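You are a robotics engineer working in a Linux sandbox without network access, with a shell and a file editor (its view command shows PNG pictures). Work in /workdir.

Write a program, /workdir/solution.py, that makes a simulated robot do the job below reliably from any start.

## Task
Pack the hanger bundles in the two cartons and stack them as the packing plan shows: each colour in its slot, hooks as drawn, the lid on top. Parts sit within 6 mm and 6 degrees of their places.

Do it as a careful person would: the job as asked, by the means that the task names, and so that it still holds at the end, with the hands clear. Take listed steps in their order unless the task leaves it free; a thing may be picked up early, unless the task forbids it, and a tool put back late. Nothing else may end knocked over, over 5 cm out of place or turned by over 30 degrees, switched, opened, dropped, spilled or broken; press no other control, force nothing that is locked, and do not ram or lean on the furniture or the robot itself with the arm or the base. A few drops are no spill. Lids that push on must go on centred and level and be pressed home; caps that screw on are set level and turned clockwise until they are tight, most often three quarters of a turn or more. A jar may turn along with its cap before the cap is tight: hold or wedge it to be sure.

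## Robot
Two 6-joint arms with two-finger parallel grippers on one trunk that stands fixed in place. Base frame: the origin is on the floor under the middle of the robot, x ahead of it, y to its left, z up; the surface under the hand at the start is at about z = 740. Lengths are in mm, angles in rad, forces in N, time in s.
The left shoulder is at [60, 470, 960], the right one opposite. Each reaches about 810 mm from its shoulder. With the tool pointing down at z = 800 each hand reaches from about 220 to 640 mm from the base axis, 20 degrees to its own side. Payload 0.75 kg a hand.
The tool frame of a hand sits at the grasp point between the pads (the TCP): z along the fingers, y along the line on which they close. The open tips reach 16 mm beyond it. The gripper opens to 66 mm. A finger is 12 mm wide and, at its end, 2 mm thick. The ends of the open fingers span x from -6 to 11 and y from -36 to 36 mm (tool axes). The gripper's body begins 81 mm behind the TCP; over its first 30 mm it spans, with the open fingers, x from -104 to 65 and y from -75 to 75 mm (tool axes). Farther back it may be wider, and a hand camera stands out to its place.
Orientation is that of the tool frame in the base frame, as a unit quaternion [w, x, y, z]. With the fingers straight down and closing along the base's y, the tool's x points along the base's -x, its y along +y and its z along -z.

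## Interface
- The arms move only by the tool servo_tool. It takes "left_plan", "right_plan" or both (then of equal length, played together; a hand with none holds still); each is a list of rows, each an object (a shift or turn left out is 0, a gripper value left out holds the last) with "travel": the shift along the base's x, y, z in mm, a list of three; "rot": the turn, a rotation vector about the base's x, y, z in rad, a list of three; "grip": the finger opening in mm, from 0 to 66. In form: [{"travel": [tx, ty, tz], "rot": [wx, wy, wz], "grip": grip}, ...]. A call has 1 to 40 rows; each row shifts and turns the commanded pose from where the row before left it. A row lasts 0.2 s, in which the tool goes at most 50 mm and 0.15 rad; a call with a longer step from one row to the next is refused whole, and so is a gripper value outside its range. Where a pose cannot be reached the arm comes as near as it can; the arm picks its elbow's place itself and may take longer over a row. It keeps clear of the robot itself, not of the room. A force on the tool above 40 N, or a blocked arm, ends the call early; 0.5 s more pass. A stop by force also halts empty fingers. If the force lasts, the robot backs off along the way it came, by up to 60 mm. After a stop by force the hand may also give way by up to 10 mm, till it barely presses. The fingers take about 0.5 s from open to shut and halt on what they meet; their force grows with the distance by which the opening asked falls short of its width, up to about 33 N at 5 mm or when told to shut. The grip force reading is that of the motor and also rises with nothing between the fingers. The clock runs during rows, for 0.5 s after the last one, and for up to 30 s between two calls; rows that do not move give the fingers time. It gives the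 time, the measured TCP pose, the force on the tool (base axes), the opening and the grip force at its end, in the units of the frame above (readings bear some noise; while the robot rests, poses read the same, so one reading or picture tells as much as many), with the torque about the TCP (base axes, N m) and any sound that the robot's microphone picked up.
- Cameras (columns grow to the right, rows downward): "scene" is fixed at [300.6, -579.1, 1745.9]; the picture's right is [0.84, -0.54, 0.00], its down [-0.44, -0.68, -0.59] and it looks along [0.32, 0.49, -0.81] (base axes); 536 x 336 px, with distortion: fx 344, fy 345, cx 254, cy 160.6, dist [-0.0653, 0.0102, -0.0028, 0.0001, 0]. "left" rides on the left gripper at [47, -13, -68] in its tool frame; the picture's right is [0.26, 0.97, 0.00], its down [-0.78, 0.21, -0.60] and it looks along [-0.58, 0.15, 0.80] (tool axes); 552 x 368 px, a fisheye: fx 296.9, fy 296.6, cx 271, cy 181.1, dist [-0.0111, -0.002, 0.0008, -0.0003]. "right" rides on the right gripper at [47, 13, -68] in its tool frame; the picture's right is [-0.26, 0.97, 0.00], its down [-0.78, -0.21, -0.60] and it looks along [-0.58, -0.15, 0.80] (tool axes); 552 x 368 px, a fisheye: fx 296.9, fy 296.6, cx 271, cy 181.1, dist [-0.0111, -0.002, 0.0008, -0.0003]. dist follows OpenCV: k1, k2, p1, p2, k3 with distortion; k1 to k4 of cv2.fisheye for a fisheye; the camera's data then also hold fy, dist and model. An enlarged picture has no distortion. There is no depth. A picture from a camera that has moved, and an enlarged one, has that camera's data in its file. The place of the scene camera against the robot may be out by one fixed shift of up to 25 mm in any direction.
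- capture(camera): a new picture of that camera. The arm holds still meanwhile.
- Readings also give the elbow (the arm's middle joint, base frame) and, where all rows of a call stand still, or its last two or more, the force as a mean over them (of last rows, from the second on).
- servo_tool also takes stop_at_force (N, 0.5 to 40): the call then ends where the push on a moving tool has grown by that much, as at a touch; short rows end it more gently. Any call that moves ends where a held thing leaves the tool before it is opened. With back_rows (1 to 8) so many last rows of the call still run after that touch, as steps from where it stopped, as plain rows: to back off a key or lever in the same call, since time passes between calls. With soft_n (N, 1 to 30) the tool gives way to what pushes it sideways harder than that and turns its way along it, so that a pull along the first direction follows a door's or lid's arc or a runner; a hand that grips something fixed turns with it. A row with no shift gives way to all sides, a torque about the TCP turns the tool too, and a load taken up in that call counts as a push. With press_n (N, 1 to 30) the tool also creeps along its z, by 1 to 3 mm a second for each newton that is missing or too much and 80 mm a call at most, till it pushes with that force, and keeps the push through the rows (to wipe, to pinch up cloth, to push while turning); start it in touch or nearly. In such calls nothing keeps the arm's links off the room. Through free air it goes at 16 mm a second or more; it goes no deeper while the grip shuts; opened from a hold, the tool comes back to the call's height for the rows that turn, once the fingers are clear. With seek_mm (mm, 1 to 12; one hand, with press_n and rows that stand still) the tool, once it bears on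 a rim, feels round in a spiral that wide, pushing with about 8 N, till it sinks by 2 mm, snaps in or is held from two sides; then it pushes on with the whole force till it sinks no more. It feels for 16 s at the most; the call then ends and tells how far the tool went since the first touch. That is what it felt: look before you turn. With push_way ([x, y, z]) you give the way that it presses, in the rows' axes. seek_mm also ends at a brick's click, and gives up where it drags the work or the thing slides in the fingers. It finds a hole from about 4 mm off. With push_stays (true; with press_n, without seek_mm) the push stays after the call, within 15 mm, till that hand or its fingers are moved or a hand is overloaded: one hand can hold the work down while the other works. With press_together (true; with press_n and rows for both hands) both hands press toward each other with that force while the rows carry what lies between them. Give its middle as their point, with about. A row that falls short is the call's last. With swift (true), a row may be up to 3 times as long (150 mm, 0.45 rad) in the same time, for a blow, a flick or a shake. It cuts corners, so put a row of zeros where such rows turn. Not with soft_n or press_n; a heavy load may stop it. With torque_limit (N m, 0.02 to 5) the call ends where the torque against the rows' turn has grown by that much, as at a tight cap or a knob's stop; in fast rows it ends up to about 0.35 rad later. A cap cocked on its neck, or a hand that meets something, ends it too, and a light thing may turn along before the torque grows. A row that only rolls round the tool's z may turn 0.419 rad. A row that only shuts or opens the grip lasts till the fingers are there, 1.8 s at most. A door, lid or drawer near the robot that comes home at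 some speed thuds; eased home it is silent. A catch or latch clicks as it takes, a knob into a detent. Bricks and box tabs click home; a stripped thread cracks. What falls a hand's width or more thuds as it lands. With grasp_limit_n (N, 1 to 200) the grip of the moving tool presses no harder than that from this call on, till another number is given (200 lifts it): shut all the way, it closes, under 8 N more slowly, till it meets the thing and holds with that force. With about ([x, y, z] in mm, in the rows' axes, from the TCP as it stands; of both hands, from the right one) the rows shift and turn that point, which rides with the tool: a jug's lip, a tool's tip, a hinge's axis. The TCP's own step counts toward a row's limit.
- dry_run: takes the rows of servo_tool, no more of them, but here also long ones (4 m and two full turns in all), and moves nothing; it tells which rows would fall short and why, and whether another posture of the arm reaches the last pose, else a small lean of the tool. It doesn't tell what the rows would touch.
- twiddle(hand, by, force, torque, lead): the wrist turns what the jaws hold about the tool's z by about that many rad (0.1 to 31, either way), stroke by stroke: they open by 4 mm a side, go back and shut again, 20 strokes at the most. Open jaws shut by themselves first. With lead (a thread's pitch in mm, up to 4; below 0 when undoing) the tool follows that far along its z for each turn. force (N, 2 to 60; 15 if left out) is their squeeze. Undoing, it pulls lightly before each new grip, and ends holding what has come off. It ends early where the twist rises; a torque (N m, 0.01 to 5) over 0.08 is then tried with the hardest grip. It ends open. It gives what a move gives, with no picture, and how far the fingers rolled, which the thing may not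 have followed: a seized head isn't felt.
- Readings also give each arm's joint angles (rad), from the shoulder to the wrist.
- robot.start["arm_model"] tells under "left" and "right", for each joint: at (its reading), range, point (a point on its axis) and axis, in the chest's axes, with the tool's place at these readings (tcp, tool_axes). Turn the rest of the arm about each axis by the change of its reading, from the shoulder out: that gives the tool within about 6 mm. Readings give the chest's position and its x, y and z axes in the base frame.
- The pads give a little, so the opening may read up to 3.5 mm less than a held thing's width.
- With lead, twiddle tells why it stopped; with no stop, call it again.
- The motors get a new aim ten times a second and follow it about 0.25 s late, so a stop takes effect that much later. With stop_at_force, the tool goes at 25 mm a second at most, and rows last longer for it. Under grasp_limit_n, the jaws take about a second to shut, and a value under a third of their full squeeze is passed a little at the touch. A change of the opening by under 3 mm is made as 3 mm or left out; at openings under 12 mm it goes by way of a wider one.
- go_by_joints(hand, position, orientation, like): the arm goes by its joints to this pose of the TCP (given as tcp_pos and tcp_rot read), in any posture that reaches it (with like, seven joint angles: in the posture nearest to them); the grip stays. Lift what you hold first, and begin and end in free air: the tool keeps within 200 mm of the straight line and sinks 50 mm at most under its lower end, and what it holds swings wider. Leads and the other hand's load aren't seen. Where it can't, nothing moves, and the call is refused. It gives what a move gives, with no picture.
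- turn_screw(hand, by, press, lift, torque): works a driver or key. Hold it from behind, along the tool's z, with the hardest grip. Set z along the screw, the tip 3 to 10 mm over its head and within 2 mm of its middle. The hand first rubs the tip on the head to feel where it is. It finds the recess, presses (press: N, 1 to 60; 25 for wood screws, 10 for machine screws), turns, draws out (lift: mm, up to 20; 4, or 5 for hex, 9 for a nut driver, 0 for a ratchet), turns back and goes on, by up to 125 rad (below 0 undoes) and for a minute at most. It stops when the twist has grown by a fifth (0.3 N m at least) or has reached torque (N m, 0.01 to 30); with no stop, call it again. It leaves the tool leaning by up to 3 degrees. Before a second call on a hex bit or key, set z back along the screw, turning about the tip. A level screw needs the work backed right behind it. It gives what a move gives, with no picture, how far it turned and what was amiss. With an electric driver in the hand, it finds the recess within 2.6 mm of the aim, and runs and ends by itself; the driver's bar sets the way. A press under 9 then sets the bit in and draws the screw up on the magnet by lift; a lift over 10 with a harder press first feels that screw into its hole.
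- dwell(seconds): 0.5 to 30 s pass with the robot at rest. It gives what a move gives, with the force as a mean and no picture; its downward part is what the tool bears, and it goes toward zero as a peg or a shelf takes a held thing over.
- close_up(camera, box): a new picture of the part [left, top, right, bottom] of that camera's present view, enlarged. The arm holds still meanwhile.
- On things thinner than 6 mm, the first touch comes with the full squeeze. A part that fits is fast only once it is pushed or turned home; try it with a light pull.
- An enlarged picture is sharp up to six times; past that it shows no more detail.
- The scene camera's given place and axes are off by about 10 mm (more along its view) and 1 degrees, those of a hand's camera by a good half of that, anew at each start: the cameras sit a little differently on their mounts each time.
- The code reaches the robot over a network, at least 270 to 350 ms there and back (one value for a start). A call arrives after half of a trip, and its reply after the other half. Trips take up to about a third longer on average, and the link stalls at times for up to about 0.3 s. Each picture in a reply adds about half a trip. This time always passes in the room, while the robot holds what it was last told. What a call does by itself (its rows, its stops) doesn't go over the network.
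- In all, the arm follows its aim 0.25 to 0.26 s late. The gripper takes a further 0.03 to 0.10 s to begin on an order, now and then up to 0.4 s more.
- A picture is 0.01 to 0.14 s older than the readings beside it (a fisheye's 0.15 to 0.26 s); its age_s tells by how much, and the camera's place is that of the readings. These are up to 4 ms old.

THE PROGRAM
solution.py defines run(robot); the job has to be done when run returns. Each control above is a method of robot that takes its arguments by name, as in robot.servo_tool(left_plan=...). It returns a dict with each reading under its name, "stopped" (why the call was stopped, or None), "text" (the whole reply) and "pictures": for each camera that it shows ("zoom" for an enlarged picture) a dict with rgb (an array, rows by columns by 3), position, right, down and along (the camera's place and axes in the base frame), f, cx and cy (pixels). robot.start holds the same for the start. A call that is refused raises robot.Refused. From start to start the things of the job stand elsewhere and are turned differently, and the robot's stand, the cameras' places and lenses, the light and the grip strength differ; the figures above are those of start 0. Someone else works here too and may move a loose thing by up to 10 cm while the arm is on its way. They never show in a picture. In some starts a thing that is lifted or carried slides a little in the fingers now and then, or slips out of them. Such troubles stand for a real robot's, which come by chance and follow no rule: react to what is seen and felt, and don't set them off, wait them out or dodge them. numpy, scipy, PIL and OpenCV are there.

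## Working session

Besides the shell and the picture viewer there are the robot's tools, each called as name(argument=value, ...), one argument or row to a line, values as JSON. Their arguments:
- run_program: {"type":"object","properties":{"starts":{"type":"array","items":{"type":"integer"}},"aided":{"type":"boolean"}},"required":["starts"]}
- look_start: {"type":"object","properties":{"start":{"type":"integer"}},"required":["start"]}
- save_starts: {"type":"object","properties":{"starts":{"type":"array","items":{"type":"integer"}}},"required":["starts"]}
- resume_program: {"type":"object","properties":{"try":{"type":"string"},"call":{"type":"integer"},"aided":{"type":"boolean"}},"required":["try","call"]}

Start 0 reads:
clock: 0.0
left_tcp_pos: [361.3, 320.5, 1111.3]
left_tcp_rot: [-0.004, 0.0, 1.0, 0.003]
left_force: [0.3, -0.4, 0.4]
left_torque: [0.01, 0.0, 0.02]
left_width: 65.9
left_grasp_force: 0.0
left_joint angles: [0.461, -0.058, 0.0, 1.466, 0.0, 1.744, 0.461]
left_elbow: [98.0, 450.8, 1263.0]
right_tcp_pos: [349.4, -56.0, 989.2]
right_tcp_rot: [-0.003, -0.001, 1.0, -0.006]
right_force: [0.1, 0.4, -0.8]
right_torque: [-0.03, 0.02, -0.02]
right_width: 65.9
right_grasp_force: 0.1
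right_joint angles: [0.962, 0.553, 0.0, 1.002, 0.0, 1.602, 0.958]
right_elbow: [179.0, -299.0, 1183.9]
chest position: [0.1, 0.2, 960.0]
chest axes: [[1.0, 0.0, 0.0], [0.0, 1.0, 0.0], [0.0, 0.0, 1.0]]
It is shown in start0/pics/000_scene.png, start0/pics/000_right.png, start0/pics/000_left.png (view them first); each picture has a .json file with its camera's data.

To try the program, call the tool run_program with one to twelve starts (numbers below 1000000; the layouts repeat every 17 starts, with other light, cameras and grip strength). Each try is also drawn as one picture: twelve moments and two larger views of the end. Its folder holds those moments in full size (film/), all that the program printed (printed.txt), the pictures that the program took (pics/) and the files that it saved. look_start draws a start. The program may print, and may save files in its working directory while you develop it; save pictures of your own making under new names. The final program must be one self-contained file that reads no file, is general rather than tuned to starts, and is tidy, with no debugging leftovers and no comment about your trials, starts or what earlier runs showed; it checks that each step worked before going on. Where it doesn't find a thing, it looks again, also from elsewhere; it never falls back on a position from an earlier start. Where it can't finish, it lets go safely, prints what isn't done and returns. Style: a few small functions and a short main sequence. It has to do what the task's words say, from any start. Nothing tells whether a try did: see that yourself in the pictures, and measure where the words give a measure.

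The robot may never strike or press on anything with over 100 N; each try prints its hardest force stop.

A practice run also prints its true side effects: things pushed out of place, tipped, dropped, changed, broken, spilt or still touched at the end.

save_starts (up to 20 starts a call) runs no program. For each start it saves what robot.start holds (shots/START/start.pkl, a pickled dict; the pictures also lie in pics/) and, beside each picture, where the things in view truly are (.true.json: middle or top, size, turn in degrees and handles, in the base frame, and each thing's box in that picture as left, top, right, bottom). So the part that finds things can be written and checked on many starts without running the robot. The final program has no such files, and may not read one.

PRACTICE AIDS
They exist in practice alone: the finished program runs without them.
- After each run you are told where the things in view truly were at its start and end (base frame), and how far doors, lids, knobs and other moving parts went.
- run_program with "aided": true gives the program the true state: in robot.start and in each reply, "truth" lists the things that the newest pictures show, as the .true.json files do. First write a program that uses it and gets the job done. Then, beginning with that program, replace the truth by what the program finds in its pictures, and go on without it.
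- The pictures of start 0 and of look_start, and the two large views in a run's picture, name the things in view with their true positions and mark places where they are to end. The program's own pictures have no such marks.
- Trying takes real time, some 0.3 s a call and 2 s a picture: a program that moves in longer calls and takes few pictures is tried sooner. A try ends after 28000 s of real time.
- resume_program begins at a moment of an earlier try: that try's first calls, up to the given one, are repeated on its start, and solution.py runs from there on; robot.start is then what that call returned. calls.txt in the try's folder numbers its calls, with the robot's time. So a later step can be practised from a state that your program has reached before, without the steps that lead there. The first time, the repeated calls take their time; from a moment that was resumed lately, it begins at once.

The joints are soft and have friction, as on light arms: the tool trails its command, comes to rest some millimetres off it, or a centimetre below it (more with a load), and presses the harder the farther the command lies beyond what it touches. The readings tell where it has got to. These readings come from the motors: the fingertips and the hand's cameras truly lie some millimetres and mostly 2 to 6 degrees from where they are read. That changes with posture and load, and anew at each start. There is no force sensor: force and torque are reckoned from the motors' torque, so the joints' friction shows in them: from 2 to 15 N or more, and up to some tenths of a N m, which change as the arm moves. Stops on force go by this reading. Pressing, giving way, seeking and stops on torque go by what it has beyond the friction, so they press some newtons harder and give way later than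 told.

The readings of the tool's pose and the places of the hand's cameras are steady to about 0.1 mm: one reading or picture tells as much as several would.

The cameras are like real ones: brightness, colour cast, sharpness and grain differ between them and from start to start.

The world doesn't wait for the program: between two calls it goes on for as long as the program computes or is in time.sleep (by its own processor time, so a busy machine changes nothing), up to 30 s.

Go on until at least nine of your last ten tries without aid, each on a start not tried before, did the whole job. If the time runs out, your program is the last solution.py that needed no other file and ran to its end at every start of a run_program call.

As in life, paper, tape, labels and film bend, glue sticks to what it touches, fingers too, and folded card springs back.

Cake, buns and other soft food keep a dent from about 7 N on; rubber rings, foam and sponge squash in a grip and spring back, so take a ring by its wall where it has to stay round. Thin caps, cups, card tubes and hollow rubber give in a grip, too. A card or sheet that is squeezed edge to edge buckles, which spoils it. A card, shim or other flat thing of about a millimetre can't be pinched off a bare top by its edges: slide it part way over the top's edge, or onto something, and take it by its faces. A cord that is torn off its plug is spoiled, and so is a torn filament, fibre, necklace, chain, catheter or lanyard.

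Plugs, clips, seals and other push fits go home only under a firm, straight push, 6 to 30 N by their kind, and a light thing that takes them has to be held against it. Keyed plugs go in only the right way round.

```bash
cd /workdir; ls -laR . | head -50; for f in start0/pics/*.json; do echo $f; cat $f; echo; done; nproc; free -g; python3 -c "import cv2, scipy, numpy; print(cv2.__version__, scipy.__version__, numpy.__version__)"; python3 --version
```

```text
.:
total 16
drwxr-xr-x  4 agent agent 4096 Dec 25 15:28 .
drwxr-xr-x 22 root  root  4096 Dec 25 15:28 ..
drwxr-xr-x  2 agent agent 4096 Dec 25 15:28 pics
drwxr-xr-x  3 agent agent 4096 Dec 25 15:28 start0

./pics:
total 8
drwxr-xr-x 2 agent agent 4096 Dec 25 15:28 .
drwxr-xr-x 4 agent agent 4096 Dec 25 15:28 ..

./start0:
total 12
drwxr-xr-x 3 agent agent 4096 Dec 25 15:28 .
drwxr-xr-x 4 agent agent 4096 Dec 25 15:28 ..
drwxr-xr-x 2 agent agent 4096 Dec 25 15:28 pics

./start0/pics:
total 900
drwxr-xr-x 2 agent agent   4096 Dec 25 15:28 .
drwxr-xr-x 3 agent agent   4096 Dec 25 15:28 ..
-rw-r--r-- 1 agent agent    271 Jan  1  1970 000_left.json
-rw-r--r-- 1 agent agent 296141 Jan  1  1970 000_left.png
-rw-r--r-- 1 agent agent    273 Jan  1  1970 000_right.json
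-rw-r--r-- 1 agent agent 314939 Jan  1  1970 000_right.png
-rw-r--r-- 1 agent agent    275 Jan  1  1970 000_scene.json
-rw-r--r-- 1 agent agent 284022 Jan  1  1970 000_scene.png
start0/pics/000_left.json
{"position": [313.7, 307.5, 1180.1], "right": [-0.2561, 0.9666, 0.0066], "down": [0.7811, 0.203, 0.5906], "along": [0.5696, 0.1565, -0.807], "f": 296.9, "cx": 271.0, "cy": 181.1, "fy": 296.6, "dist": [-0.0111, -0.002, 0.0008, -0.0003], "model": "fisheye", "age_s": 0.191}
start0/pics/000_right.json
{"position": [303.2, -43.0, 1056.9], "right": [0.2538, 0.9671, -0.0146], "down": [0.7809, -0.196, 0.5931], "along": [0.5707, -0.162, -0.8049], "f": 296.9, "cx": 271.0, "cy": 181.1, "fy": 296.6, "dist": [-0.0111, -0.002, 0.0008, -0.0003], "model": "fisheye", "age_s": 0.194}
start0/pics/000_scene.json
{"position": [300.6, -579.1, 1745.9], "right": [0.8411, -0.5409, 0.0], "down": [-0.438, -0.6812, -0.5866], "along": [0.3173, 0.4934, -0.8098], "f": 344.0, "cx": 254.0, "cy": 160.6, "fy": 345.0, "dist": [-0.0653, 0.0102, -0.0028, 0.0001, 0], "model": "radial", "age_s": 0.018}
2
               total        used        free      shared  buff/cache   available
Mem:               3           0           3           0           0           3
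Swap:              0           0           0
4.12.0 1.16.1 2.3.5
Python 3.13.15
```

View /workdir/start0/pics/000_scene.png

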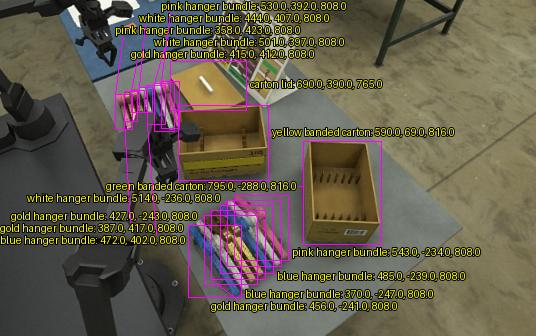

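View /workdir/start0/pics/000_right.png

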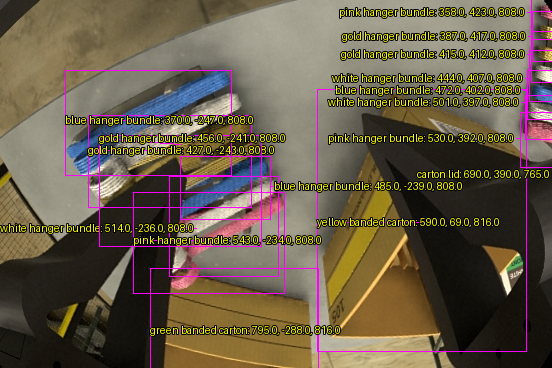

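View /workdir/start0/pics/000_left.png

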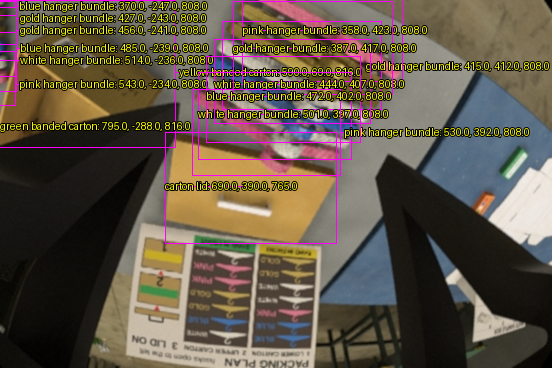

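save_starts(
  starts=[0,1,2,3,4,5,6,7,8,9,10,11,12,13,14,15,16],
)

```text
shots/0: start.pkl, pics/000_scene.true.json, pics/000_right.true.json, pics/000_left.true.json
shots/1: start.pkl, pics/000_scene.true.json, pics/000_right.true.json, pics/000_left.true.json
shots/2: start.pkl, pics/000_scene.true.json, pics/000_right.true.json, pics/000_left.true.json
shots/3: start.pkl, pics/000_scene.true.json, pics/000_right.true.json, pics/000_left.true.json
shots/4: start.pkl, pics/000_scene.true.json, pics/000_right.true.json, pics/000_left.true.json
shots/5: start.pkl, pics/000_scene.true.json, pics/000_right.true.json, pics/000_left.true.json
shots/6: start.pkl, pics/000_scene.true.json, pics/000_right.true.json, pics/000_left.true.json
shots/7: start.pkl, pics/000_scene.true.json, pics/000_right.true.json, pics/000_left.true.json
shots/8: start.pkl, pics/000_scene.true.json, pics/000_right.true.json, pics/000_left.true.json
shots/9: start.pkl, pics/000_scene.true.json, pics/000_right.true.json, pics/000_left.true.json
shots/10: start.pkl, pics/000_scene.true.json, pics/000_right.true.json, pics/000_left.true.json
shots/11: start.pkl, pics/000_scene.true.json, pics/000_right.true.json, pics/000_left.true.json
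shots/12: start.pkl, pics/000_scene.true.json, pics/000_right.true.json, pics/000_left.true.json
shots/13: start.pkl, pics/000_scene.true.json, pics/000_right.true.json, pics/000_left.true.json
shots/14: start.pkl, pics/000_scene.true.json, pics/000_right.true.json, pics/000_left.true.json
shots/15: start.pkl, pics/000_scene.true.json, pics/000_right.true.json, pics/000_left.true.json
shots/16: start.pkl, pics/000_scene.true.json, pics/000_right.true.json, pics/000_left.true.json
```

look_start(
  start=1,
)

```text
clock: 0.0
left_tcp_pos: [333.7, 119.2, 1025.9]
left_tcp_rot: [-0.004, 0.001, 1.0, 0.005]
left_force: [0.3, 0.2, 0.0]
left_torque: [0.01, 0.01, -0.01]
left_width: 66.0
left_grasp_force: 0.1
left_joint angles: [0.908, 0.305, 0.0, 1.272, 0.0, 1.574, 0.906]
left_elbow: [150.9, 354.0, 1228.0]
right_tcp_pos: [325.6, -138.6, 1042.9]
right_tcp_rot: [-0.004, -0.001, 1.0, -0.003]
right_force: [0.2, -0.4, 0.4]
right_torque: [-0.04, 0.03, -0.03]
right_width: 66.0
right_grasp_force: 0.1
right_joint angles: [0.894, 0.232, 0.0, 1.325, 0.005, 1.595, 0.89]
right_elbow: [140.0, -371.1, 1237.9]
chest position: [0.1, -0.2, 959.8]
chest axes: [[1.0, -0.0002, 0.0], [0.0002, 1.0, 0.0], [0.0, 0.0, 1.0]]
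pictures: runs/002_start1/pics/000_scene.png, runs/002_start1/pics/000_right.png, runs/002_start1/pics/000_left.png
```

```bash
cd /workdir; ls -R shots/0 runs; for f in shots/0/pics/*.true.json; do echo $f; cat $f; echo; done; python3 -c "
import pickle
s=pickle.load(open('shots/0/start.pkl','rb'))
for k,v in s.items():
    if k=='pictures':
        for c,p in v.items(): print(c,{a:(b.shape if a=='rgb' else b) for a,b in p.items()})
    else: print(k,v)
"
```

```text
runs:
002_start1

runs/002_start1:
pics

runs/002_start1/pics:
000_left.json
000_left.png
000_right.json
000_right.png
000_scene.json
000_scene.png

shots/0:
pics
start.pkl

shots/0/pics:
000_left.json
000_left.png
000_left.true.json
000_right.json
000_right.png
000_right.true.json
000_scene.json
000_scene.png
000_scene.true.json
shots/0/pics/000_left.true.json
{"time_s": 0.0, "things": [{"name": "yellow banded carton", "centre": [590.0, 69.0, 816.0], "size": [278.0, 184.0, 152.0], "yaw": -27.0, "tilt": 0, "foot_top_z": [740.0, 892.0], "box": [-6, 0, 175, 147]}, {"name": "green banded carton", "centre": [795.0, -288.0, 816.0], "size": [278.0, 184.0, 152.0], "yaw": 55.0, "tilt": 0, "foot_top_z": [740.0, 892.0], "box": [-60, 95, -5, 158]}, {"name": "carton lid", "centre": [690.0, 390.0, 765.0], "size": [290.0, 196.0, 50.0], "yaw": -90.0, "tilt": 0, "foot_top_z": [740.0, 790.0], "box": [165, 132, 336, 243]}, {"name": "gold hanger bundle", "centre": [427.0, -243.0, 808.0], "size": [260.0, 17.0, 127.0], "yaw": -86.0, "tilt": 0, "foot_top_z": [744.0, 871.0], "box": [-40, -12, 16, 44]}, {"name": "gold hanger bundle", "centre": [415.0, 412.0, 808.0], "size": [260.0, 17.0, 127.0], "yaw": -100.0, "tilt": 0, "foot_top_z": [744.0, 871.0], "box": [222, 21, 381, 109]}, {"name": "white hanger bundle", "centre": [514.0,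 -236.0, 808.0], "size": [260.0, 17.0, 127.0], "yaw": -86.0, "tilt": 0, "foot_top_z": [744.0, 871.0], "box": [-52, 32, 16, 91]}, {"name": "white hanger bundle", "centre": [501.0, 397.0, 808.0], "size": [260.0, 17.0, 127.0], "yaw": 80.0, "tilt": 0, "foot_top_z": [744.0, 871.0], "box": [198, 72, 351, 159]}, {"name": "pink hanger bundle", "centre": [358.0, 423.0, 808.0], "size": [260.0, 17.0, 127.0], "yaw": -100.0, "tilt": 0, "foot_top_z": [744.0, 871.0], "box": [242, -16, 402, 81]}, {"name": "blue hanger bundle", "centre": [370.0, -247.0, 808.0], "size": [260.0, 17.0, 127.0], "yaw": -86.0, "tilt": 0, "foot_top_z": [744.0, 871.0], "box": [-28, -38, 15, 7]}, {"name": "blue hanger bundle", "centre": [485.0, -239.0, 808.0], "size": [260.0, 17.0, 127.0], "yaw": -86.0, "tilt": 0, "foot_top_z": [744.0, 871.0], "box": [-49, 15, 16, 76]}, {"name": "white hanger bundle", "centre": [444.0, 407.0, 808.0], "size": [260.0, 17.0, 127.0], "yaw": -100.0, "tilt": 0, "foot_top_z": [744.0, 871.0], "box": [214, 39, 370, 123]}, {"name": "pink hanger bundle", "centre": [543.0, -234.0, 808.0], "size": [260.0, 17.0, 127.0], "yaw": -86.0, "tilt": 0, "foot_top_z": [744.0, 871.0], "box": [-54, 51, 15, 105]}, {"name": "pink hanger bundle", "centre": [530.0, 392.0, 808.0], "size": [260.0, 17.0, 127.0], "yaw": -100.0, "tilt": 0, "foot_top_z": [744.0, 871.0], "box": [192, 89, 340, 175]}, {"name": "gold hanger bundle", "centre": [387.0, 417.0, 808.0], "size": [260.0, 17.0, 127.0], "yaw": 80.0, "tilt": 0, "foot_top_z": [744.0, 871.0], "box": [233, 1, 392, 94]}, {"name": "gold hanger bundle", "centre": [456.0, -241.0, 808.0], "size": [260.0, 17.0, 127.0], "yaw": 94.0, "tilt": 0, "foot_top_z": [744.0, 871.0], "box": [-45, 1, 16, 60]}, {"name": "blue hanger bundle", "centre": [472.0, 402.0, 808.0], "size": [260.0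, 17.0, 127.0], "yaw": -100.0, "tilt": 0, "foot_top_z": [744.0, 871.0], "box": [206, 56, 360, 142]}]}
shots/0/pics/000_right.true.json
{"time_s": 0.0, "things": [{"name": "yellow banded carton", "centre": [590.0, 69.0, 816.0], "size": [278.0, 184.0, 152.0], "yaw": -27.0, "tilt": 0, "foot_top_z": [740.0, 892.0], "box": [317, 89, 526, 351]}, {"name": "green banded carton", "centre": [795.0, -288.0, 816.0], "size": [278.0, 184.0, 152.0], "yaw": 55.0, "tilt": 0, "foot_top_z": [740.0, 892.0], "box": [150, 268, 318, 392]}, {"name": "carton lid", "centre": [690.0, 390.0, 765.0], "size": [290.0, 196.0, 50.0], "yaw": -90.0, "tilt": 0, "foot_top_z": [740.0, 790.0], "box": [570, 143, 602, 169]}, {"name": "gold hanger bundle", "centre": [427.0, -243.0, 808.0], "size": [260.0, 17.0, 127.0], "yaw": -86.0, "tilt": 0, "foot_top_z": [744.0, 871.0], "box": [88, 115, 251, 207]}, {"name": "gold hanger bundle", "centre": [415.0, 412.0, 808.0], "size": [260.0, 17.0, 127.0], "yaw": -100.0, "tilt": 0, "foot_top_z": [744.0, 871.0], "box": [531, 31, 592, 82]}, {"name": "white hanger bundle", "centre": [514.0, -236.0, 808.0], "size": [260.0, 17.0, 127.0], "yaw": -86.0, "tilt": 0, "foot_top_z": [744.0, 871.0], "box": [169, 176, 278, 276]}, {"name": "white hanger bundle", "centre": [501.0, 397.0, 808.0], "size": [260.0, 17.0, 127.0], "yaw": 80.0, "tilt": 0, "foot_top_z": [744.0, 871.0], "box": [525, 95, 600, 139]}, {"name": "pink hanger bundle", "centre": [358.0, 423.0, 808.0], "size": [260.0, 17.0, 127.0], "yaw": -100.0, "tilt": 0, "foot_top_z": [744.0, 871.0], "box": [531, -10, 581, 39]}, {"name": "blue hanger bundle", "centre": [370.0, -247.0, 808.0], "size": [260.0, 17.0, 127.0], "yaw": -86.0, "tilt": 0, "foot_top_z": [744.0, 871.0], "box": [65, 70, 231, 175]}, {"name": "blue hanger bundle", "centre":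 [485.0, -239.0, 808.0], "size": [260.0, 17.0, 127.0], "yaw": -86.0, "tilt": 0, "foot_top_z": [744.0, 871.0], "box": [180, 156, 270, 219]}, {"name": "white hanger bundle", "centre": [444.0, 407.0, 808.0], "size": [260.0, 17.0, 127.0], "yaw": -100.0, "tilt": 0, "foot_top_z": [744.0, 871.0], "box": [529, 50, 596, 101]}, {"name": "pink hanger bundle", "centre": [543.0, -234.0, 808.0], "size": [260.0, 17.0, 127.0], "yaw": -86.0, "tilt": 0, "foot_top_z": [744.0, 871.0], "box": [133, 192, 284, 293]}, {"name": "pink hanger bundle", "centre": [530.0, 392.0, 808.0], "size": [260.0, 17.0, 127.0], "yaw": -100.0, "tilt": 0, "foot_top_z": [744.0, 871.0], "box": [520, 112, 602, 167]}, {"name": "gold hanger bundle", "centre": [387.0, 417.0, 808.0], "size": [260.0, 17.0, 127.0], "yaw": 80.0, "tilt": 0, "foot_top_z": [744.0, 871.0], "box": [532, 11, 587, 61]}, {"name": "gold hanger bundle", "centre": [456.0, -241.0, 808.0], "size": [260.0, 17.0, 127.0], "yaw": 94.0, "tilt": 0, "foot_top_z": [744.0, 871.0], "box": [99, 135, 261, 246]}, {"name": "blue hanger bundle", "centre": [472.0, 402.0, 808.0], "size": [260.0, 17.0, 127.0], "yaw": -100.0, "tilt": 0, "foot_top_z": [744.0, 871.0], "box": [527, 70, 598, 119]}]}
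shots/0/pics/000_scene.true.json
{"time_s": 0.0, "things": [{"name": "yellow banded carton", "centre": [590.0, 69.0, 816.0], "size": [278.0, 184.0, 152.0], "yaw": -27.0, "tilt": 0, "foot_top_z": [740.0, 892.0], "box": [178, 105, 268, 180]}, {"name": "green banded carton", "centre": [795.0, -288.0, 816.0], "size": [278.0, 184.0, 152.0], "yaw": 55.0, "tilt": 0, "foot_top_z": [740.0, 892.0], "box": [303, 141, 381, 244]}, {"name": "carton lid", "centre": [690.0, 390.0, 765.0], "size": [290.0, 196.0, 50.0], "yaw": -90.0, "tilt": 0, "foot_top_z": [740.0, 790.0], "box": [170, 61, 246, 110]}, {"name": "gold hanger bundle", "centre": [427.0, -243.0, 808.0], "size": [260.0, 17.0, 127.0], "yaw": -86.0, "tilt": 0, "foot_top_z": [744.0, 871.0], "box": [204, 215, 257, 284]}, {"name": "gold hanger bundle", "centre": [415.0, 412.0, 808.0], "size": [260.0, 17.0, 127.0], "yaw": -100.0, "tilt": 0, "foot_top_z": [744.0, 871.0], "box": [131, 90, 144, 112]}, {"name": "white hanger bundle", "centre": [514.0, -236.0, 808.0], "size": [260.0, 17.0, 127.0], "yaw": -86.0, "tilt": 0, "foot_top_z": [744.0, 871.0], "box": [227, 200, 281, 266]}, {"name": "white hanger bundle", "centre": [501.0, 397.0, 808.0], "size": [260.0, 17.0, 127.0], "yaw": 80.0, "tilt": 0, "foot_top_z": [744.0, 871.0], "box": [154, 83, 174, 131]}, {"name": "pink hanger bundle", "centre": [358.0, 423.0, 808.0], "size": [260.0, 17.0, 127.0], "yaw": -100.0, "tilt": 0, "foot_top_z": [744.0, 871.0], "box": [115, 94, 132, 129]}, {"name": "blue hanger bundle", "centre": [370.0, -247.0, 808.0], "size": [260.0, 17.0, 127.0], "yaw": -86.0, "tilt": 0, "foot_top_z": [744.0, 871.0], "box": [188, 225, 241, 297]}, {"name": "blue hanger bundle", "centre": [485.0, -239.0, 808.0], "size": [260.0, 17.0, 127.0], "yaw": -86.0, "tilt": 0, "foot_top_z":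 [744.0, 871.0], "box": [220, 205, 273, 273]}, {"name": "white hanger bundle", "centre": [444.0, 407.0, 808.0], "size": [260.0, 17.0, 127.0], "yaw": -100.0, "tilt": 0, "foot_top_z": [744.0, 871.0], "box": [139, 87, 152, 112]}, {"name": "pink hanger bundle", "centre": [543.0, -234.0, 808.0], "size": [260.0, 17.0, 127.0], "yaw": -86.0, "tilt": 0, "foot_top_z": [744.0, 871.0], "box": [234, 195, 288, 260]}, {"name": "pink hanger bundle", "centre": [530.0, 392.0, 808.0], "size": [260.0, 17.0, 127.0], "yaw": -100.0, "tilt": 0, "foot_top_z": [744.0, 871.0], "box": [161, 81, 179, 128]}, {"name": "gold hanger bundle", "centre": [387.0, 417.0, 808.0], "size": [260.0, 17.0, 127.0], "yaw": 80.0, "tilt": 0, "foot_top_z": [744.0, 871.0], "box": [124, 91, 137, 121]}, {"name": "gold hanger bundle", "centre": [456.0, -241.0, 808.0], "size": [260.0, 17.0, 127.0], "yaw": 94.0, "tilt": 0, "foot_top_z": [744.0, 871.0], "box": [211, 210, 265, 279]}, {"name": "blue hanger bundle", "centre": [472.0, 402.0, 808.0], "size": [260.0, 17.0, 127.0], "yaw": -100.0, "tilt": 0, "foot_top_z": [744.0, 871.0], "box": [147, 85, 165, 124]}]}
stopped None
text clock: 0.0
left_tcp_pos: [361.3, 320.5, 1111.3]
left_tcp_rot: [-0.004, 0.0, 1.0, 0.003]
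left_force: [0.3, -0.4, 0.4]
left_torque: [0.01, 0.0, 0.02]
left_width: 65.9
left_grasp_force: 0.0
left_joint angles: [0.461, -0.058, 0.0, 1.466, 0.0, 1.744, 0.461]
left_elbow: [98.0, 450.8, 1263.0]
right_tcp_pos: [349.4, -56.0, 989.2]
right_tcp_rot: [-0.003, -0.001, 1.0, -0.006]
right_force: [0.1, 0.4, -0.8]
right_torque: [-0.03, 0.02, -0.02]
right_width: 65.9
right_grasp_force: 0.1
right_joint angles: [0.962, 0.553, 0.0, 1.002, 0.0, 1.602, 0.958]
right_elbow: [179.0, -299.0, 1183.9]
chest position: [0.1, 0.2, 960.0]
chest axes: [[1.0, 0.0, 0.0], [0.0, 1.0, 0.0], [0.0, 0.0, 1.0]]
clock 0.0
left_tcp_pos [361.3, 320.5, 1111.3]
left_tcp_rot [-0.004, 0.0, 1.0, 0.003]
left_force [0.3, -0.4, 0.4]
left_torque [0.01, 0.0, 0.02]
left_width 65.9
left_grasp_force 0.0
left_joint angles [0.461, -0.058, 0.0, 1.466, 0.0, 1.744, 0.461]
left_elbow [98.0, 450.8, 1263.0]
right_tcp_pos [349.4, -56.0, 989.2]
right_tcp_rot [-0.003, -0.001, 1.0, -0.006]
right_force [0.1, 0.4, -0.8]
right_torque [-0.03, 0.02, -0.02]
right_width 65.9
right_grasp_force 0.1
right_joint angles [0.962, 0.553, 0.0, 1.002, 0.0, 1.602, 0.958]
right_elbow [179.0, -299.0, 1183.9]
chest position [0.1, 0.2, 960.0]
chest axes [[1.0, 0.0, 0.0], [0.0, 1.0, 0.0], [0.0, 0.0, 1.0]]
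scene {'position': array([ 300.6, -579.1, 1745.9]), 'right': array([ 0.8411, -0.5409,  0.    ]), 'down': array([-0.438 , -0.6812, -0.5866]), 'along': array([ 0.3173,  0.4934, -0.8098]), 'f': 344.0, 'cx': 254.0, 'cy': 160.6, 'fy': 345.0, 'dist': array([-0.0653,  0.0102, -0.0028,  0.0001,  0.    ]), 'model': 'radial', 'age_s': 0.018, 'rgb': (336, 536, 3)}
right {'position': array([ 303.2,  -43. , 1056.9]), 'right': array([ 0.2538,  0.9671, -0.0146]), 'down': array([ 0.7809, -0.196 ,  0.5931]), 'along': array([ 0.5707, -0.162 , -0.8049]), 'f': 296.9, 'cx': 271.0, 'cy': 181.1, 'fy': 296.6, 'dist': array([-0.0111, -0.002 ,  0.0008, -0.0003]), 'model': 'fisheye', 'age_s': 0.194, 'rgb': (368, 552, 3)}
left {'position': array([ 313.7,  307.5, 1180.1]), 'right': array([-0.2561,  0.9666,  0.0066]), 'down': array([0.7811, 0.203 , 0.5906]), 'along': array([ 0.5696,  0.1565, -0.807 ]), 'f': 296.9, 'cx': 271.0, 'cy': 181.1, 'fy': 296.6, 'dist': array([-0.0111, -0.002 ,  0.0008, -0.0003]), 'model': 'fisheye', 'age_s': 0.191, 'rgb': (368, 552, 3)}
arm_model {'left': {'at': [0.46112, -0.0569, 0.0, 1.4666, -0.00035, 1.74271, 0.46059], 'range': [[-3.05433, 3.05433], [-1.81514, 1.22173], [0.0, 0.0], [0.03491, 3.10669], [-3.05433, 3.05433], [-1.8326, 2.19911], [-3.05433, 3.05433]], 'point': [[60.0, 470.0, -48.0], [60.0, 470.0, 0.0], [60.0, 470.0, 0.0], [98.0, 451.1, 302.9], [274.7, 363.3, 335.0], [363.1, 319.4, 351.0], [362.1, 319.9, 246.3]], 'axis': [[0.0, 0.0, -1.0], [0.445, 0.8955, 0.0], [0.0, 0.0, 0.0], [0.445, 0.8955, 0.0], [-0.8839, 0.4393, -0.1605], [0.445, 0.8955, 0.0003], [0.0095, -0.005, 0.9999]], 'slides': [False, False, False, False, False, False, False], 'tcp': [361.3, 320.4, 151.3], 'tool_axes': [[-1.0, -0.0002, 0.0087], [-0.0001, 1.0, 0.005], [-0.0087, 0.005, -0.9999]]}, 'right':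 {'at': [0.96133, 0.55292, 0.0, 1.00182, -0.00017, 1.60169, 0.95853], 'range': [[-3.05433, 3.05433], [-1.81514, 1.22173], [0.0, 0.0], [0.03491, 3.10669], [-3.05433, 3.05433], [-1.8326, 2.19911], [-3.05433, 3.05433]], 'point': [[60.0, -470.0, -48.1], [60.0, -470.0, 0.0], [60.0, -470.0, 0.0], [179.2, -299.3, 224.0], [293.7, -135.3, 227.2], [350.9, -53.3, 228.9], [350.0, -54.6, 124.1]], 'axis': [[0.0, 0.0, 1.0], [-0.82, 0.5724, 0.0], [0.0, 0.0, 0.0], [-0.82, 0.5724, 0.0], [0.5723, 0.8199, 0.0161], [-0.82, 0.5724, -0.0003], [-0.0083, -0.0123, -0.9999]], 'slides': [False, False, False, False, False, False, False], 'tcp': [349.3, -55.8, 29.1], 'tool_axes': [[-1.0, -0.0019, 0.0075], [-0.002, 0.9999, -0.0123], [-0.0075, -0.0123, -0.9999]]}}
```

```bash
cd /workdir; mkdir -p v; cat > montage.py <<'E'
import sys,cv2,numpy as np
def montage(files,cols,out,scale=1.0,labels=None):
    ims=[cv2.imread(f) if isinstance(f,str) else f for f in files]
    h=max(i.shape[0] for i in ims); w=max(i.shape[1] for i in ims)
    rows=(len(ims)+cols-1)//cols
    M=np.zeros((rows*h,cols*w,3),np.uint8)
    for k,i in enumerate(ims):
        i=i.copy()
        if labels: cv2.putText(i,str(labels[k]),(3,14),cv2.FONT_HERSHEY_SIMPLEX,0.5,(0,255,0),1)
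        M[k//cols*h:k//cols*h+i.shape[0],k%cols*w:k%cols*w+i.shape[1]]=i
    if scale!=1: M=cv2.resize(M,None,fx=scale,fy=scale,interpolation=cv2.INTER_CUBIC if scale>1 else cv2.INTER_AREA)
    cv2.imwrite(out,M)
if __name__=='__main__':
    montage(sys.argv[4:],int(sys.argv[2]),sys.argv[1],float(sys.argv[3]),labels=[f.split('/')[-1] for f in sys.argv[4:]])
E
python3 -c "
from montage import *
montage([f'shots/{i}/pics/000_scene.png' for i in range(9)],3,'v/a.png',labels=list(range(9)))
montage([f'shots/{i}/pics/000_scene.png' for i in range(9,17)],3,'v/b.png',labels=list(range(9,17)))
"
python3 - <<'E'
import json,glob,numpy as np
for s in range(17):
    T={}
    for c in ('scene','left','right'):
        for t in json.load(open(f'/workdir/shots/{s}/pics/000_{c}.true.json'))['things']:
            T[(t['name'],tuple(t['centre']))]=t
    print('start',s, len(T))
    for k,t in T.items():
        if 'bundle' not in t['name']: print('   ',t['name'],t['centre'],t['size'],t['yaw'])
    B=[t for t in T.values() if 'bundle' in t['name']]
    for side in (1,-1):
        b=sorted([t for t in B if t['centre'][1]*side>0],key=lambda t:t['centre'][0])
        print('   ',[(t['name'][:2],int(t['centre'][0]),int(t['centre'][1]),int(t['yaw'])) for t in b], b[0]['size'] if b else None, b[0]['foot_top_z'] if b else None)
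E
```

```text
start 0 16
    yellow banded carton [590.0, 69.0, 816.0] [278.0, 184.0, 152.0] -27.0
    green banded carton [795.0, -288.0, 816.0] [278.0, 184.0, 152.0] 55.0
    carton lid [690.0, 390.0, 765.0] [290.0, 196.0, 50.0] -90.0
    [('pi', 358, 423, -100), ('go', 387, 417, 80), ('go', 415, 412, -100), ('wh', 444, 407, -100), ('bl', 472, 402, -100), ('wh', 501, 397, 80), ('pi', 530, 392, -100)] [260.0, 17.0, 127.0] [744.0, 871.0]
    [('bl', 370, -247, -86), ('go', 427, -243, -86), ('go', 456, -241, 94), ('bl', 485, -239, -86), ('wh', 514, -236, -86), ('pi', 543, -234, -86)] [260.0, 17.0, 127.0] [744.0, 871.0]
start 1 16
    yellow banded carton [410.0, -49.0, 816.0] [278.0, 184.0, 152.0] 1.0
    green banded carton [675.0, -346.0, 816.0] [278.0, 184.0, 152.0] 66.0
    carton lid [646.0, 253.0, 765.0] [290.0, 196.0, 50.0] -95.0
    [('pi', 306, 238, -95), ('go', 335, 235, 85), ('go', 364, 233, -95), ('wh', 393, 230, -95), ('bl', 422, 228, -95), ('wh', 450, 225, 85), ('pi', 479, 223, -95)] [260.0, 17.0, 127.0] [744.0, 871.0]
    [('bl', 294, -349, -91), ('go', 352, -350, -91), ('go', 381, -350, 89), ('bl', 410, -351, -91), ('wh', 439, -352, -91), ('pi', 468, -352, -91)] [260.0, 17.0, 127.0] [744.0, 871.0]
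start 2 16
    yellow banded carton [460.0, 22.0, 816.0] [278.0, 184.0, 152.0] 168.0
    green banded carton [752.0, -280.0, 816.0] [278.0, 184.0, 152.0] 154.0
    carton lid [589.0, 387.0, 765.0] [290.0, 196.0, 50.0] -91.0
    [('pi', 253, 388, -82), ('go', 282, 393, 98), ('go', 311, 397, -82), ('wh', 340, 401, -82), ('bl', 368, 405, -82), ('wh', 397, 410, 98), ('pi', 426, 414, -82)] [260.0, 17.0, 127.0] [744.0, 871.0]
    [('bl', 293, -293, -90), ('go', 351, -293, -90), ('go', 380, -293, 90), ('bl', 409, -294, -90), ('wh', 438, -294, -90), ('pi', 467, -294, -90)] [260.0, 17.0, 127.0] [744.0, 871.0]
start 3 16
    yellow banded carton [456.0, 11.0, 816.0] [278.0, 184.0, 152.0] -171.0
    green banded carton [616.0, -340.0, 816.0] [278.0, 184.0, 152.0] -103.0
    carton lid [604.0, 307.0, 765.0] [290.0, 196.0, 50.0] -96.0
    [('pi', 261, 337, -100), ('go', 290, 332, 80), ('go', 318, 327, -100), ('wh', 347, 321, -100), ('bl', 375, 316, -100), ('wh', 404, 311, 80), ('pi', 432, 306, -100)] [260.0, 17.0, 127.0] [744.0, 871.0]
    [('bl', 262, -326, -85), ('go', 320, -321, -85), ('go', 349, -318, 95), ('bl', 378, -316, -85), ('wh', 407, -313, -85), ('pi', 436, -310, -85)] [260.0, 17.0, 127.0] [744.0, 871.0]
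start 4 16
    yellow banded carton [584.0, 103.0, 816.0] [278.0, 184.0, 152.0] -2.0
    green banded carton [753.0, -178.0, 816.0] [278.0, 184.0, 152.0] -77.0
    carton lid [703.0, 407.0, 765.0] [290.0, 196.0, 50.0] -82.0
    [('pi', 359, 374, -94), ('go', 388, 372, 86), ('go', 417, 370, -94), ('wh', 446, 367, -94), ('bl', 475, 365, -94), ('wh', 504, 363, 86), ('pi', 533, 361, -94)] [260.0, 17.0, 127.0] [744.0, 871.0]
    [('bl', 373, -258, -83), ('go', 430, -251, -83), ('go', 459, -248, 97), ('bl', 488, -244, -83), ('wh', 517, -241, -83), ('pi', 545, -238, -83)] [260.0, 17.0, 127.0] [744.0, 871.0]
start 5 16
    yellow banded carton [484.0, -94.0, 816.0] [278.0, 184.0, 152.0] -21.0
    green banded carton [687.0, -405.0, 816.0] [278.0, 184.0, 152.0] 172.0
    carton lid [586.0, 222.0, 765.0] [290.0, 196.0, 50.0] -87.0
    [('pi', 269, 203, -89), ('go', 298, 203, 91), ('go', 327, 204, -89), ('wh', 356, 204, -89), ('bl', 385, 204, -89), ('wh', 414, 205, 91), ('pi', 443, 205, -89)] [260.0, 17.0, 127.0] [744.0, 871.0]
    [('bl', 311, -381, -89), ('go', 369, -380, -89), ('go', 398, -380, 91), ('bl', 427, -380, -89), ('wh', 456, -379, -89), ('pi', 485, -379, -89)] [260.0, 17.0, 127.0] [744.0, 871.0]
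start 6 16
    yellow banded carton [537.0, 116.0, 816.0] [278.0, 184.0, 152.0] -14.0
    green banded carton [755.0, -236.0, 816.0] [278.0, 184.0, 152.0] -59.0
    carton lid [705.0, 433.0, 765.0] [290.0, 196.0, 50.0] -91.0
    [('pi', 370, 422, -97), ('go', 399, 418, 83), ('go', 427, 415, -97), ('wh', 456, 411, -97), ('bl', 485, 408, -97), ('wh', 514, 404, 83), ('pi', 543, 400, -97)] [260.0, 17.0, 127.0] [744.0, 871.0]
    [('bl', 351, -189, -96), ('go', 409, -195, -96), ('go', 438, -198, 84), ('bl', 466, -202, -96), ('wh', 495, -205, -96), ('pi', 524, -208, -96)] [260.0, 17.0, 127.0] [744.0, 871.0]
start 7 16
    yellow banded carton [660.0, -105.0, 816.0] [278.0, 184.0, 152.0] 11.0
    green banded carton [688.0, -475.0, 816.0] [278.0, 184.0, 152.0] -145.0
    carton lid [597.0, 217.0, 765.0] [290.0, 196.0, 50.0] -91.0
    [('pi', 262, 148, -80), ('go', 291, 153, 100), ('go', 319, 158, -80), ('wh', 348, 163, -80), ('bl', 377, 168, -80), ('wh', 405, 172, 100), ('pi', 434, 177, -80)] [260.0, 17.0, 127.0] [744.0, 871.0]
    [('bl', 258, -269, -96), ('go', 316, -275, -96), ('go', 344, -277, 84), ('bl', 373, -280, -96), ('wh', 402, -283, -96), ('pi', 431, -286, -96)] [260.0, 17.0, 127.0] [744.0, 871.0]
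start 8 16
    yellow banded carton [412.0, -53.0, 816.0] [278.0, 184.0, 152.0] -73.0
    green banded carton [756.0, -164.0, 816.0] [278.0, 184.0, 152.0] -84.0
    carton lid [599.0, 335.0, 765.0] [290.0, 196.0, 50.0] -79.0
    [('pi', 249, 308, -96), ('go', 278, 304, 84), ('go', 307, 301, -96), ('wh', 335, 298, -96), ('bl', 364, 295, -96), ('wh', 393, 291, 84), ('pi', 422, 288, -96)] [260.0, 17.0, 127.0] [744.0, 871.0]
    [('bl', 305, -380, -98), ('go', 363, -388, -98), ('go', 391, -392, 82), ('bl', 420, -396, -98), ('wh', 449, -400, -98), ('pi', 477, -404, -98)] [260.0, 17.0, 127.0] [744.0, 871.0]
start 9 16
    yellow banded carton [572.0, -22.0, 816.0] [278.0, 184.0, 152.0] -165.0
    green banded carton [705.0, -400.0, 816.0] [278.0, 184.0, 152.0] -81.0
    carton lid [694.0, 310.0, 765.0] [290.0, 196.0, 50.0] -91.0
    [('pi', 361, 281, -96), ('go', 390, 278, 84), ('go', 419, 275, -96), ('wh', 448, 272, -96), ('bl', 477, 269, -96), ('wh', 505, 266, 84), ('pi', 534, 264, -96)] [260.0, 17.0, 127.0] [744.0, 871.0]
    [('bl', 364, -296, -92), ('go', 422, -299, -92), ('go', 451, -300, 88), ('bl', 480, -301, -92), ('wh', 509, -302, -92), ('pi', 538, -303, -92)] [260.0, 17.0, 127.0] [744.0, 871.0]
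start 10 16
    yellow banded carton [601.0, 156.0, 816.0] [278.0, 184.0, 152.0] -177.0
    green banded carton [650.0, -288.0, 816.0] [278.0, 184.0, 152.0] -113.0
    carton lid [574.0, 460.0, 765.0] [290.0, 196.0, 50.0] -89.0
    [('pi', 259, 418, -91), ('go', 288, 417, 89), ('go', 317, 417, -91), ('wh', 346, 417, -91), ('bl', 375, 417, -91), ('wh', 404, 416, 89), ('pi', 433, 416, -91)] [260.0, 17.0, 127.0] [744.0, 871.0]
    [('bl', 281, -169, -98), ('go', 339, -177, -98), ('go', 367, -181, 82), ('bl', 396, -185, -98), ('wh', 425, -189, -98), ('pi', 453, -193, -98)] [260.0, 17.0, 127.0] [744.0, 871.0]
start 11 16
    yellow banded carton [497.0, 29.0, 816.0] [278.0, 184.0, 152.0] 169.0
    green banded carton [777.0, -282.0, 816.0] [278.0, 184.0, 152.0] -97.0
    carton lid [632.0, 383.0, 765.0] [290.0, 196.0, 50.0] -90.0
    [('pi', 312, 350, -87), ('go', 341, 351, 93), ('go', 370, 353, -87), ('wh', 399, 354, -87), ('bl', 428, 356, -87), ('wh', 457, 358, 93), ('pi', 486, 359, -87)] [260.0, 17.0, 127.0] [744.0, 871.0]
    [('bl', 289, -347, -89), ('go', 347, -346, -89), ('go', 376, -346, 91), ('bl', 405, -345, -89), ('wh', 434, -345, -89), ('pi', 463, -345, -89)] [260.0, 17.0, 127.0] [744.0, 871.0]
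start 12 16
    yellow banded carton [566.0, 101.0, 816.0] [278.0, 184.0, 152.0] 80.0
    green banded carton [668.0, -238.0, 816.0] [278.0, 184.0, 152.0] -60.0
    carton lid [606.0, 447.0, 765.0] [290.0, 196.0, 50.0] -84.0
    [('pi', 270, 397, -84), ('go', 299, 400, 96), ('go', 328, 404, -84), ('wh', 357, 407, -84), ('bl', 386, 410, -84), ('wh', 415, 413, 96), ('pi', 443, 416, -84)] [260.0, 17.0, 127.0] [744.0, 871.0]
    [('bl', 288, -225, -98), ('go', 346, -233, -98), ('go', 375, -238, 82), ('bl', 403, -242, -98), ('wh', 432, -246, -98), ('pi', 461, -250, -98)] [260.0, 17.0, 127.0] [744.0, 871.0]
start 13 16
    yellow banded carton [583.0, -12.0, 816.0] [278.0, 184.0, 152.0] -174.0
    green banded carton [780.0, -329.0, 816.0] [278.0, 184.0, 152.0] 30.0
    carton lid [641.0, 287.0, 765.0] [290.0, 196.0, 50.0] -90.0
    [('pi', 324, 301, -92), ('go', 353, 300, 88), ('go', 382, 299, -92), ('wh', 411, 298, -92), ('bl', 440, 297, -92), ('wh', 469, 296, 88), ('pi', 498, 295, -92)] [260.0, 17.0, 127.0] [744.0, 871.0]
    [('bl', 353, -341, -84), ('go', 410, -335, -84), ('go', 439, -332, 96), ('bl', 468, -329, -84), ('wh', 497, -326, -84), ('pi', 526, -323, -84)] [260.0, 17.0, 127.0] [744.0, 871.0]
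start 14 16
    yellow banded carton [517.0, 49.0, 816.0] [278.0, 184.0, 152.0] -5.0
    green banded carton [706.0, -291.0, 816.0] [278.0, 184.0, 152.0] 129.0
    carton lid [648.0, 386.0, 765.0] [290.0, 196.0, 50.0] -88.0
    [('pi', 317, 414, -97), ('go', 345, 411, 83), ('go', 374, 407, -97), ('wh', 403, 404, -97), ('bl', 432, 401, -97), ('wh', 461, 397, 83), ('pi', 489, 394, -97)] [260.0, 17.0, 127.0] [744.0, 871.0]
    [('bl', 312, -295, -94), ('go', 370, -300, -94), ('go', 399, -302, 86), ('bl', 428, -304, -94), ('wh', 457, -306, -94), ('pi', 486, -308, -94)] [260.0, 17.0, 127.0] [744.0, 871.0]
start 15 16
    yellow banded carton [424.0, -28.0, 816.0] [278.0, 184.0, 152.0] -36.0
    green banded carton [626.0, -378.0, 816.0] [278.0, 184.0, 152.0] -92.0
    carton lid [597.0, 305.0, 765.0] [290.0, 196.0, 50.0] -91.0
    [('pi', 264, 285, -80), ('go', 292, 290, 100), ('go', 321, 295, -80), ('wh', 349, 300, -80), ('bl', 378, 305, -80), ('wh', 407, 310, 100), ('pi', 435, 315, -80)] [260.0, 17.0, 127.0] [744.0, 871.0]
    [('bl', 249, -337, -90), ('go', 307, -337, -90), ('go', 336, -337, 90), ('bl', 365, -337, -90), ('wh', 394, -337, -90), ('pi', 423, -336, -90)] [260.0, 17.0, 127.0] [744.0, 871.0]
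start 16 16
    yellow banded carton [517.0, 75.0, 816.0] [278.0, 184.0, 152.0] 5.0
    green banded carton [775.0, -243.0, 816.0] [278.0, 184.0, 152.0] -88.0
    carton lid [640.0, 412.0, 765.0] [290.0, 196.0, 50.0] -88.0
    [('pi', 295, 471, -92), ('go', 324, 470, 88), ('go', 353, 469, -92), ('wh', 381, 468, -92), ('bl', 410, 467, -92), ('wh', 439, 466, 88), ('pi', 468, 465, -92)] [260.0, 17.0, 127.0] [744.0, 871.0]
    [('bl', 333, -242, -88), ('go', 391, -241, -88), ('go', 420, -240, 92), ('bl', 449, -239, -88), ('wh', 478, -238, -88), ('pi', 507, -237, -88)] [260.0, 17.0, 127.0] [744.0, 871.0]
```

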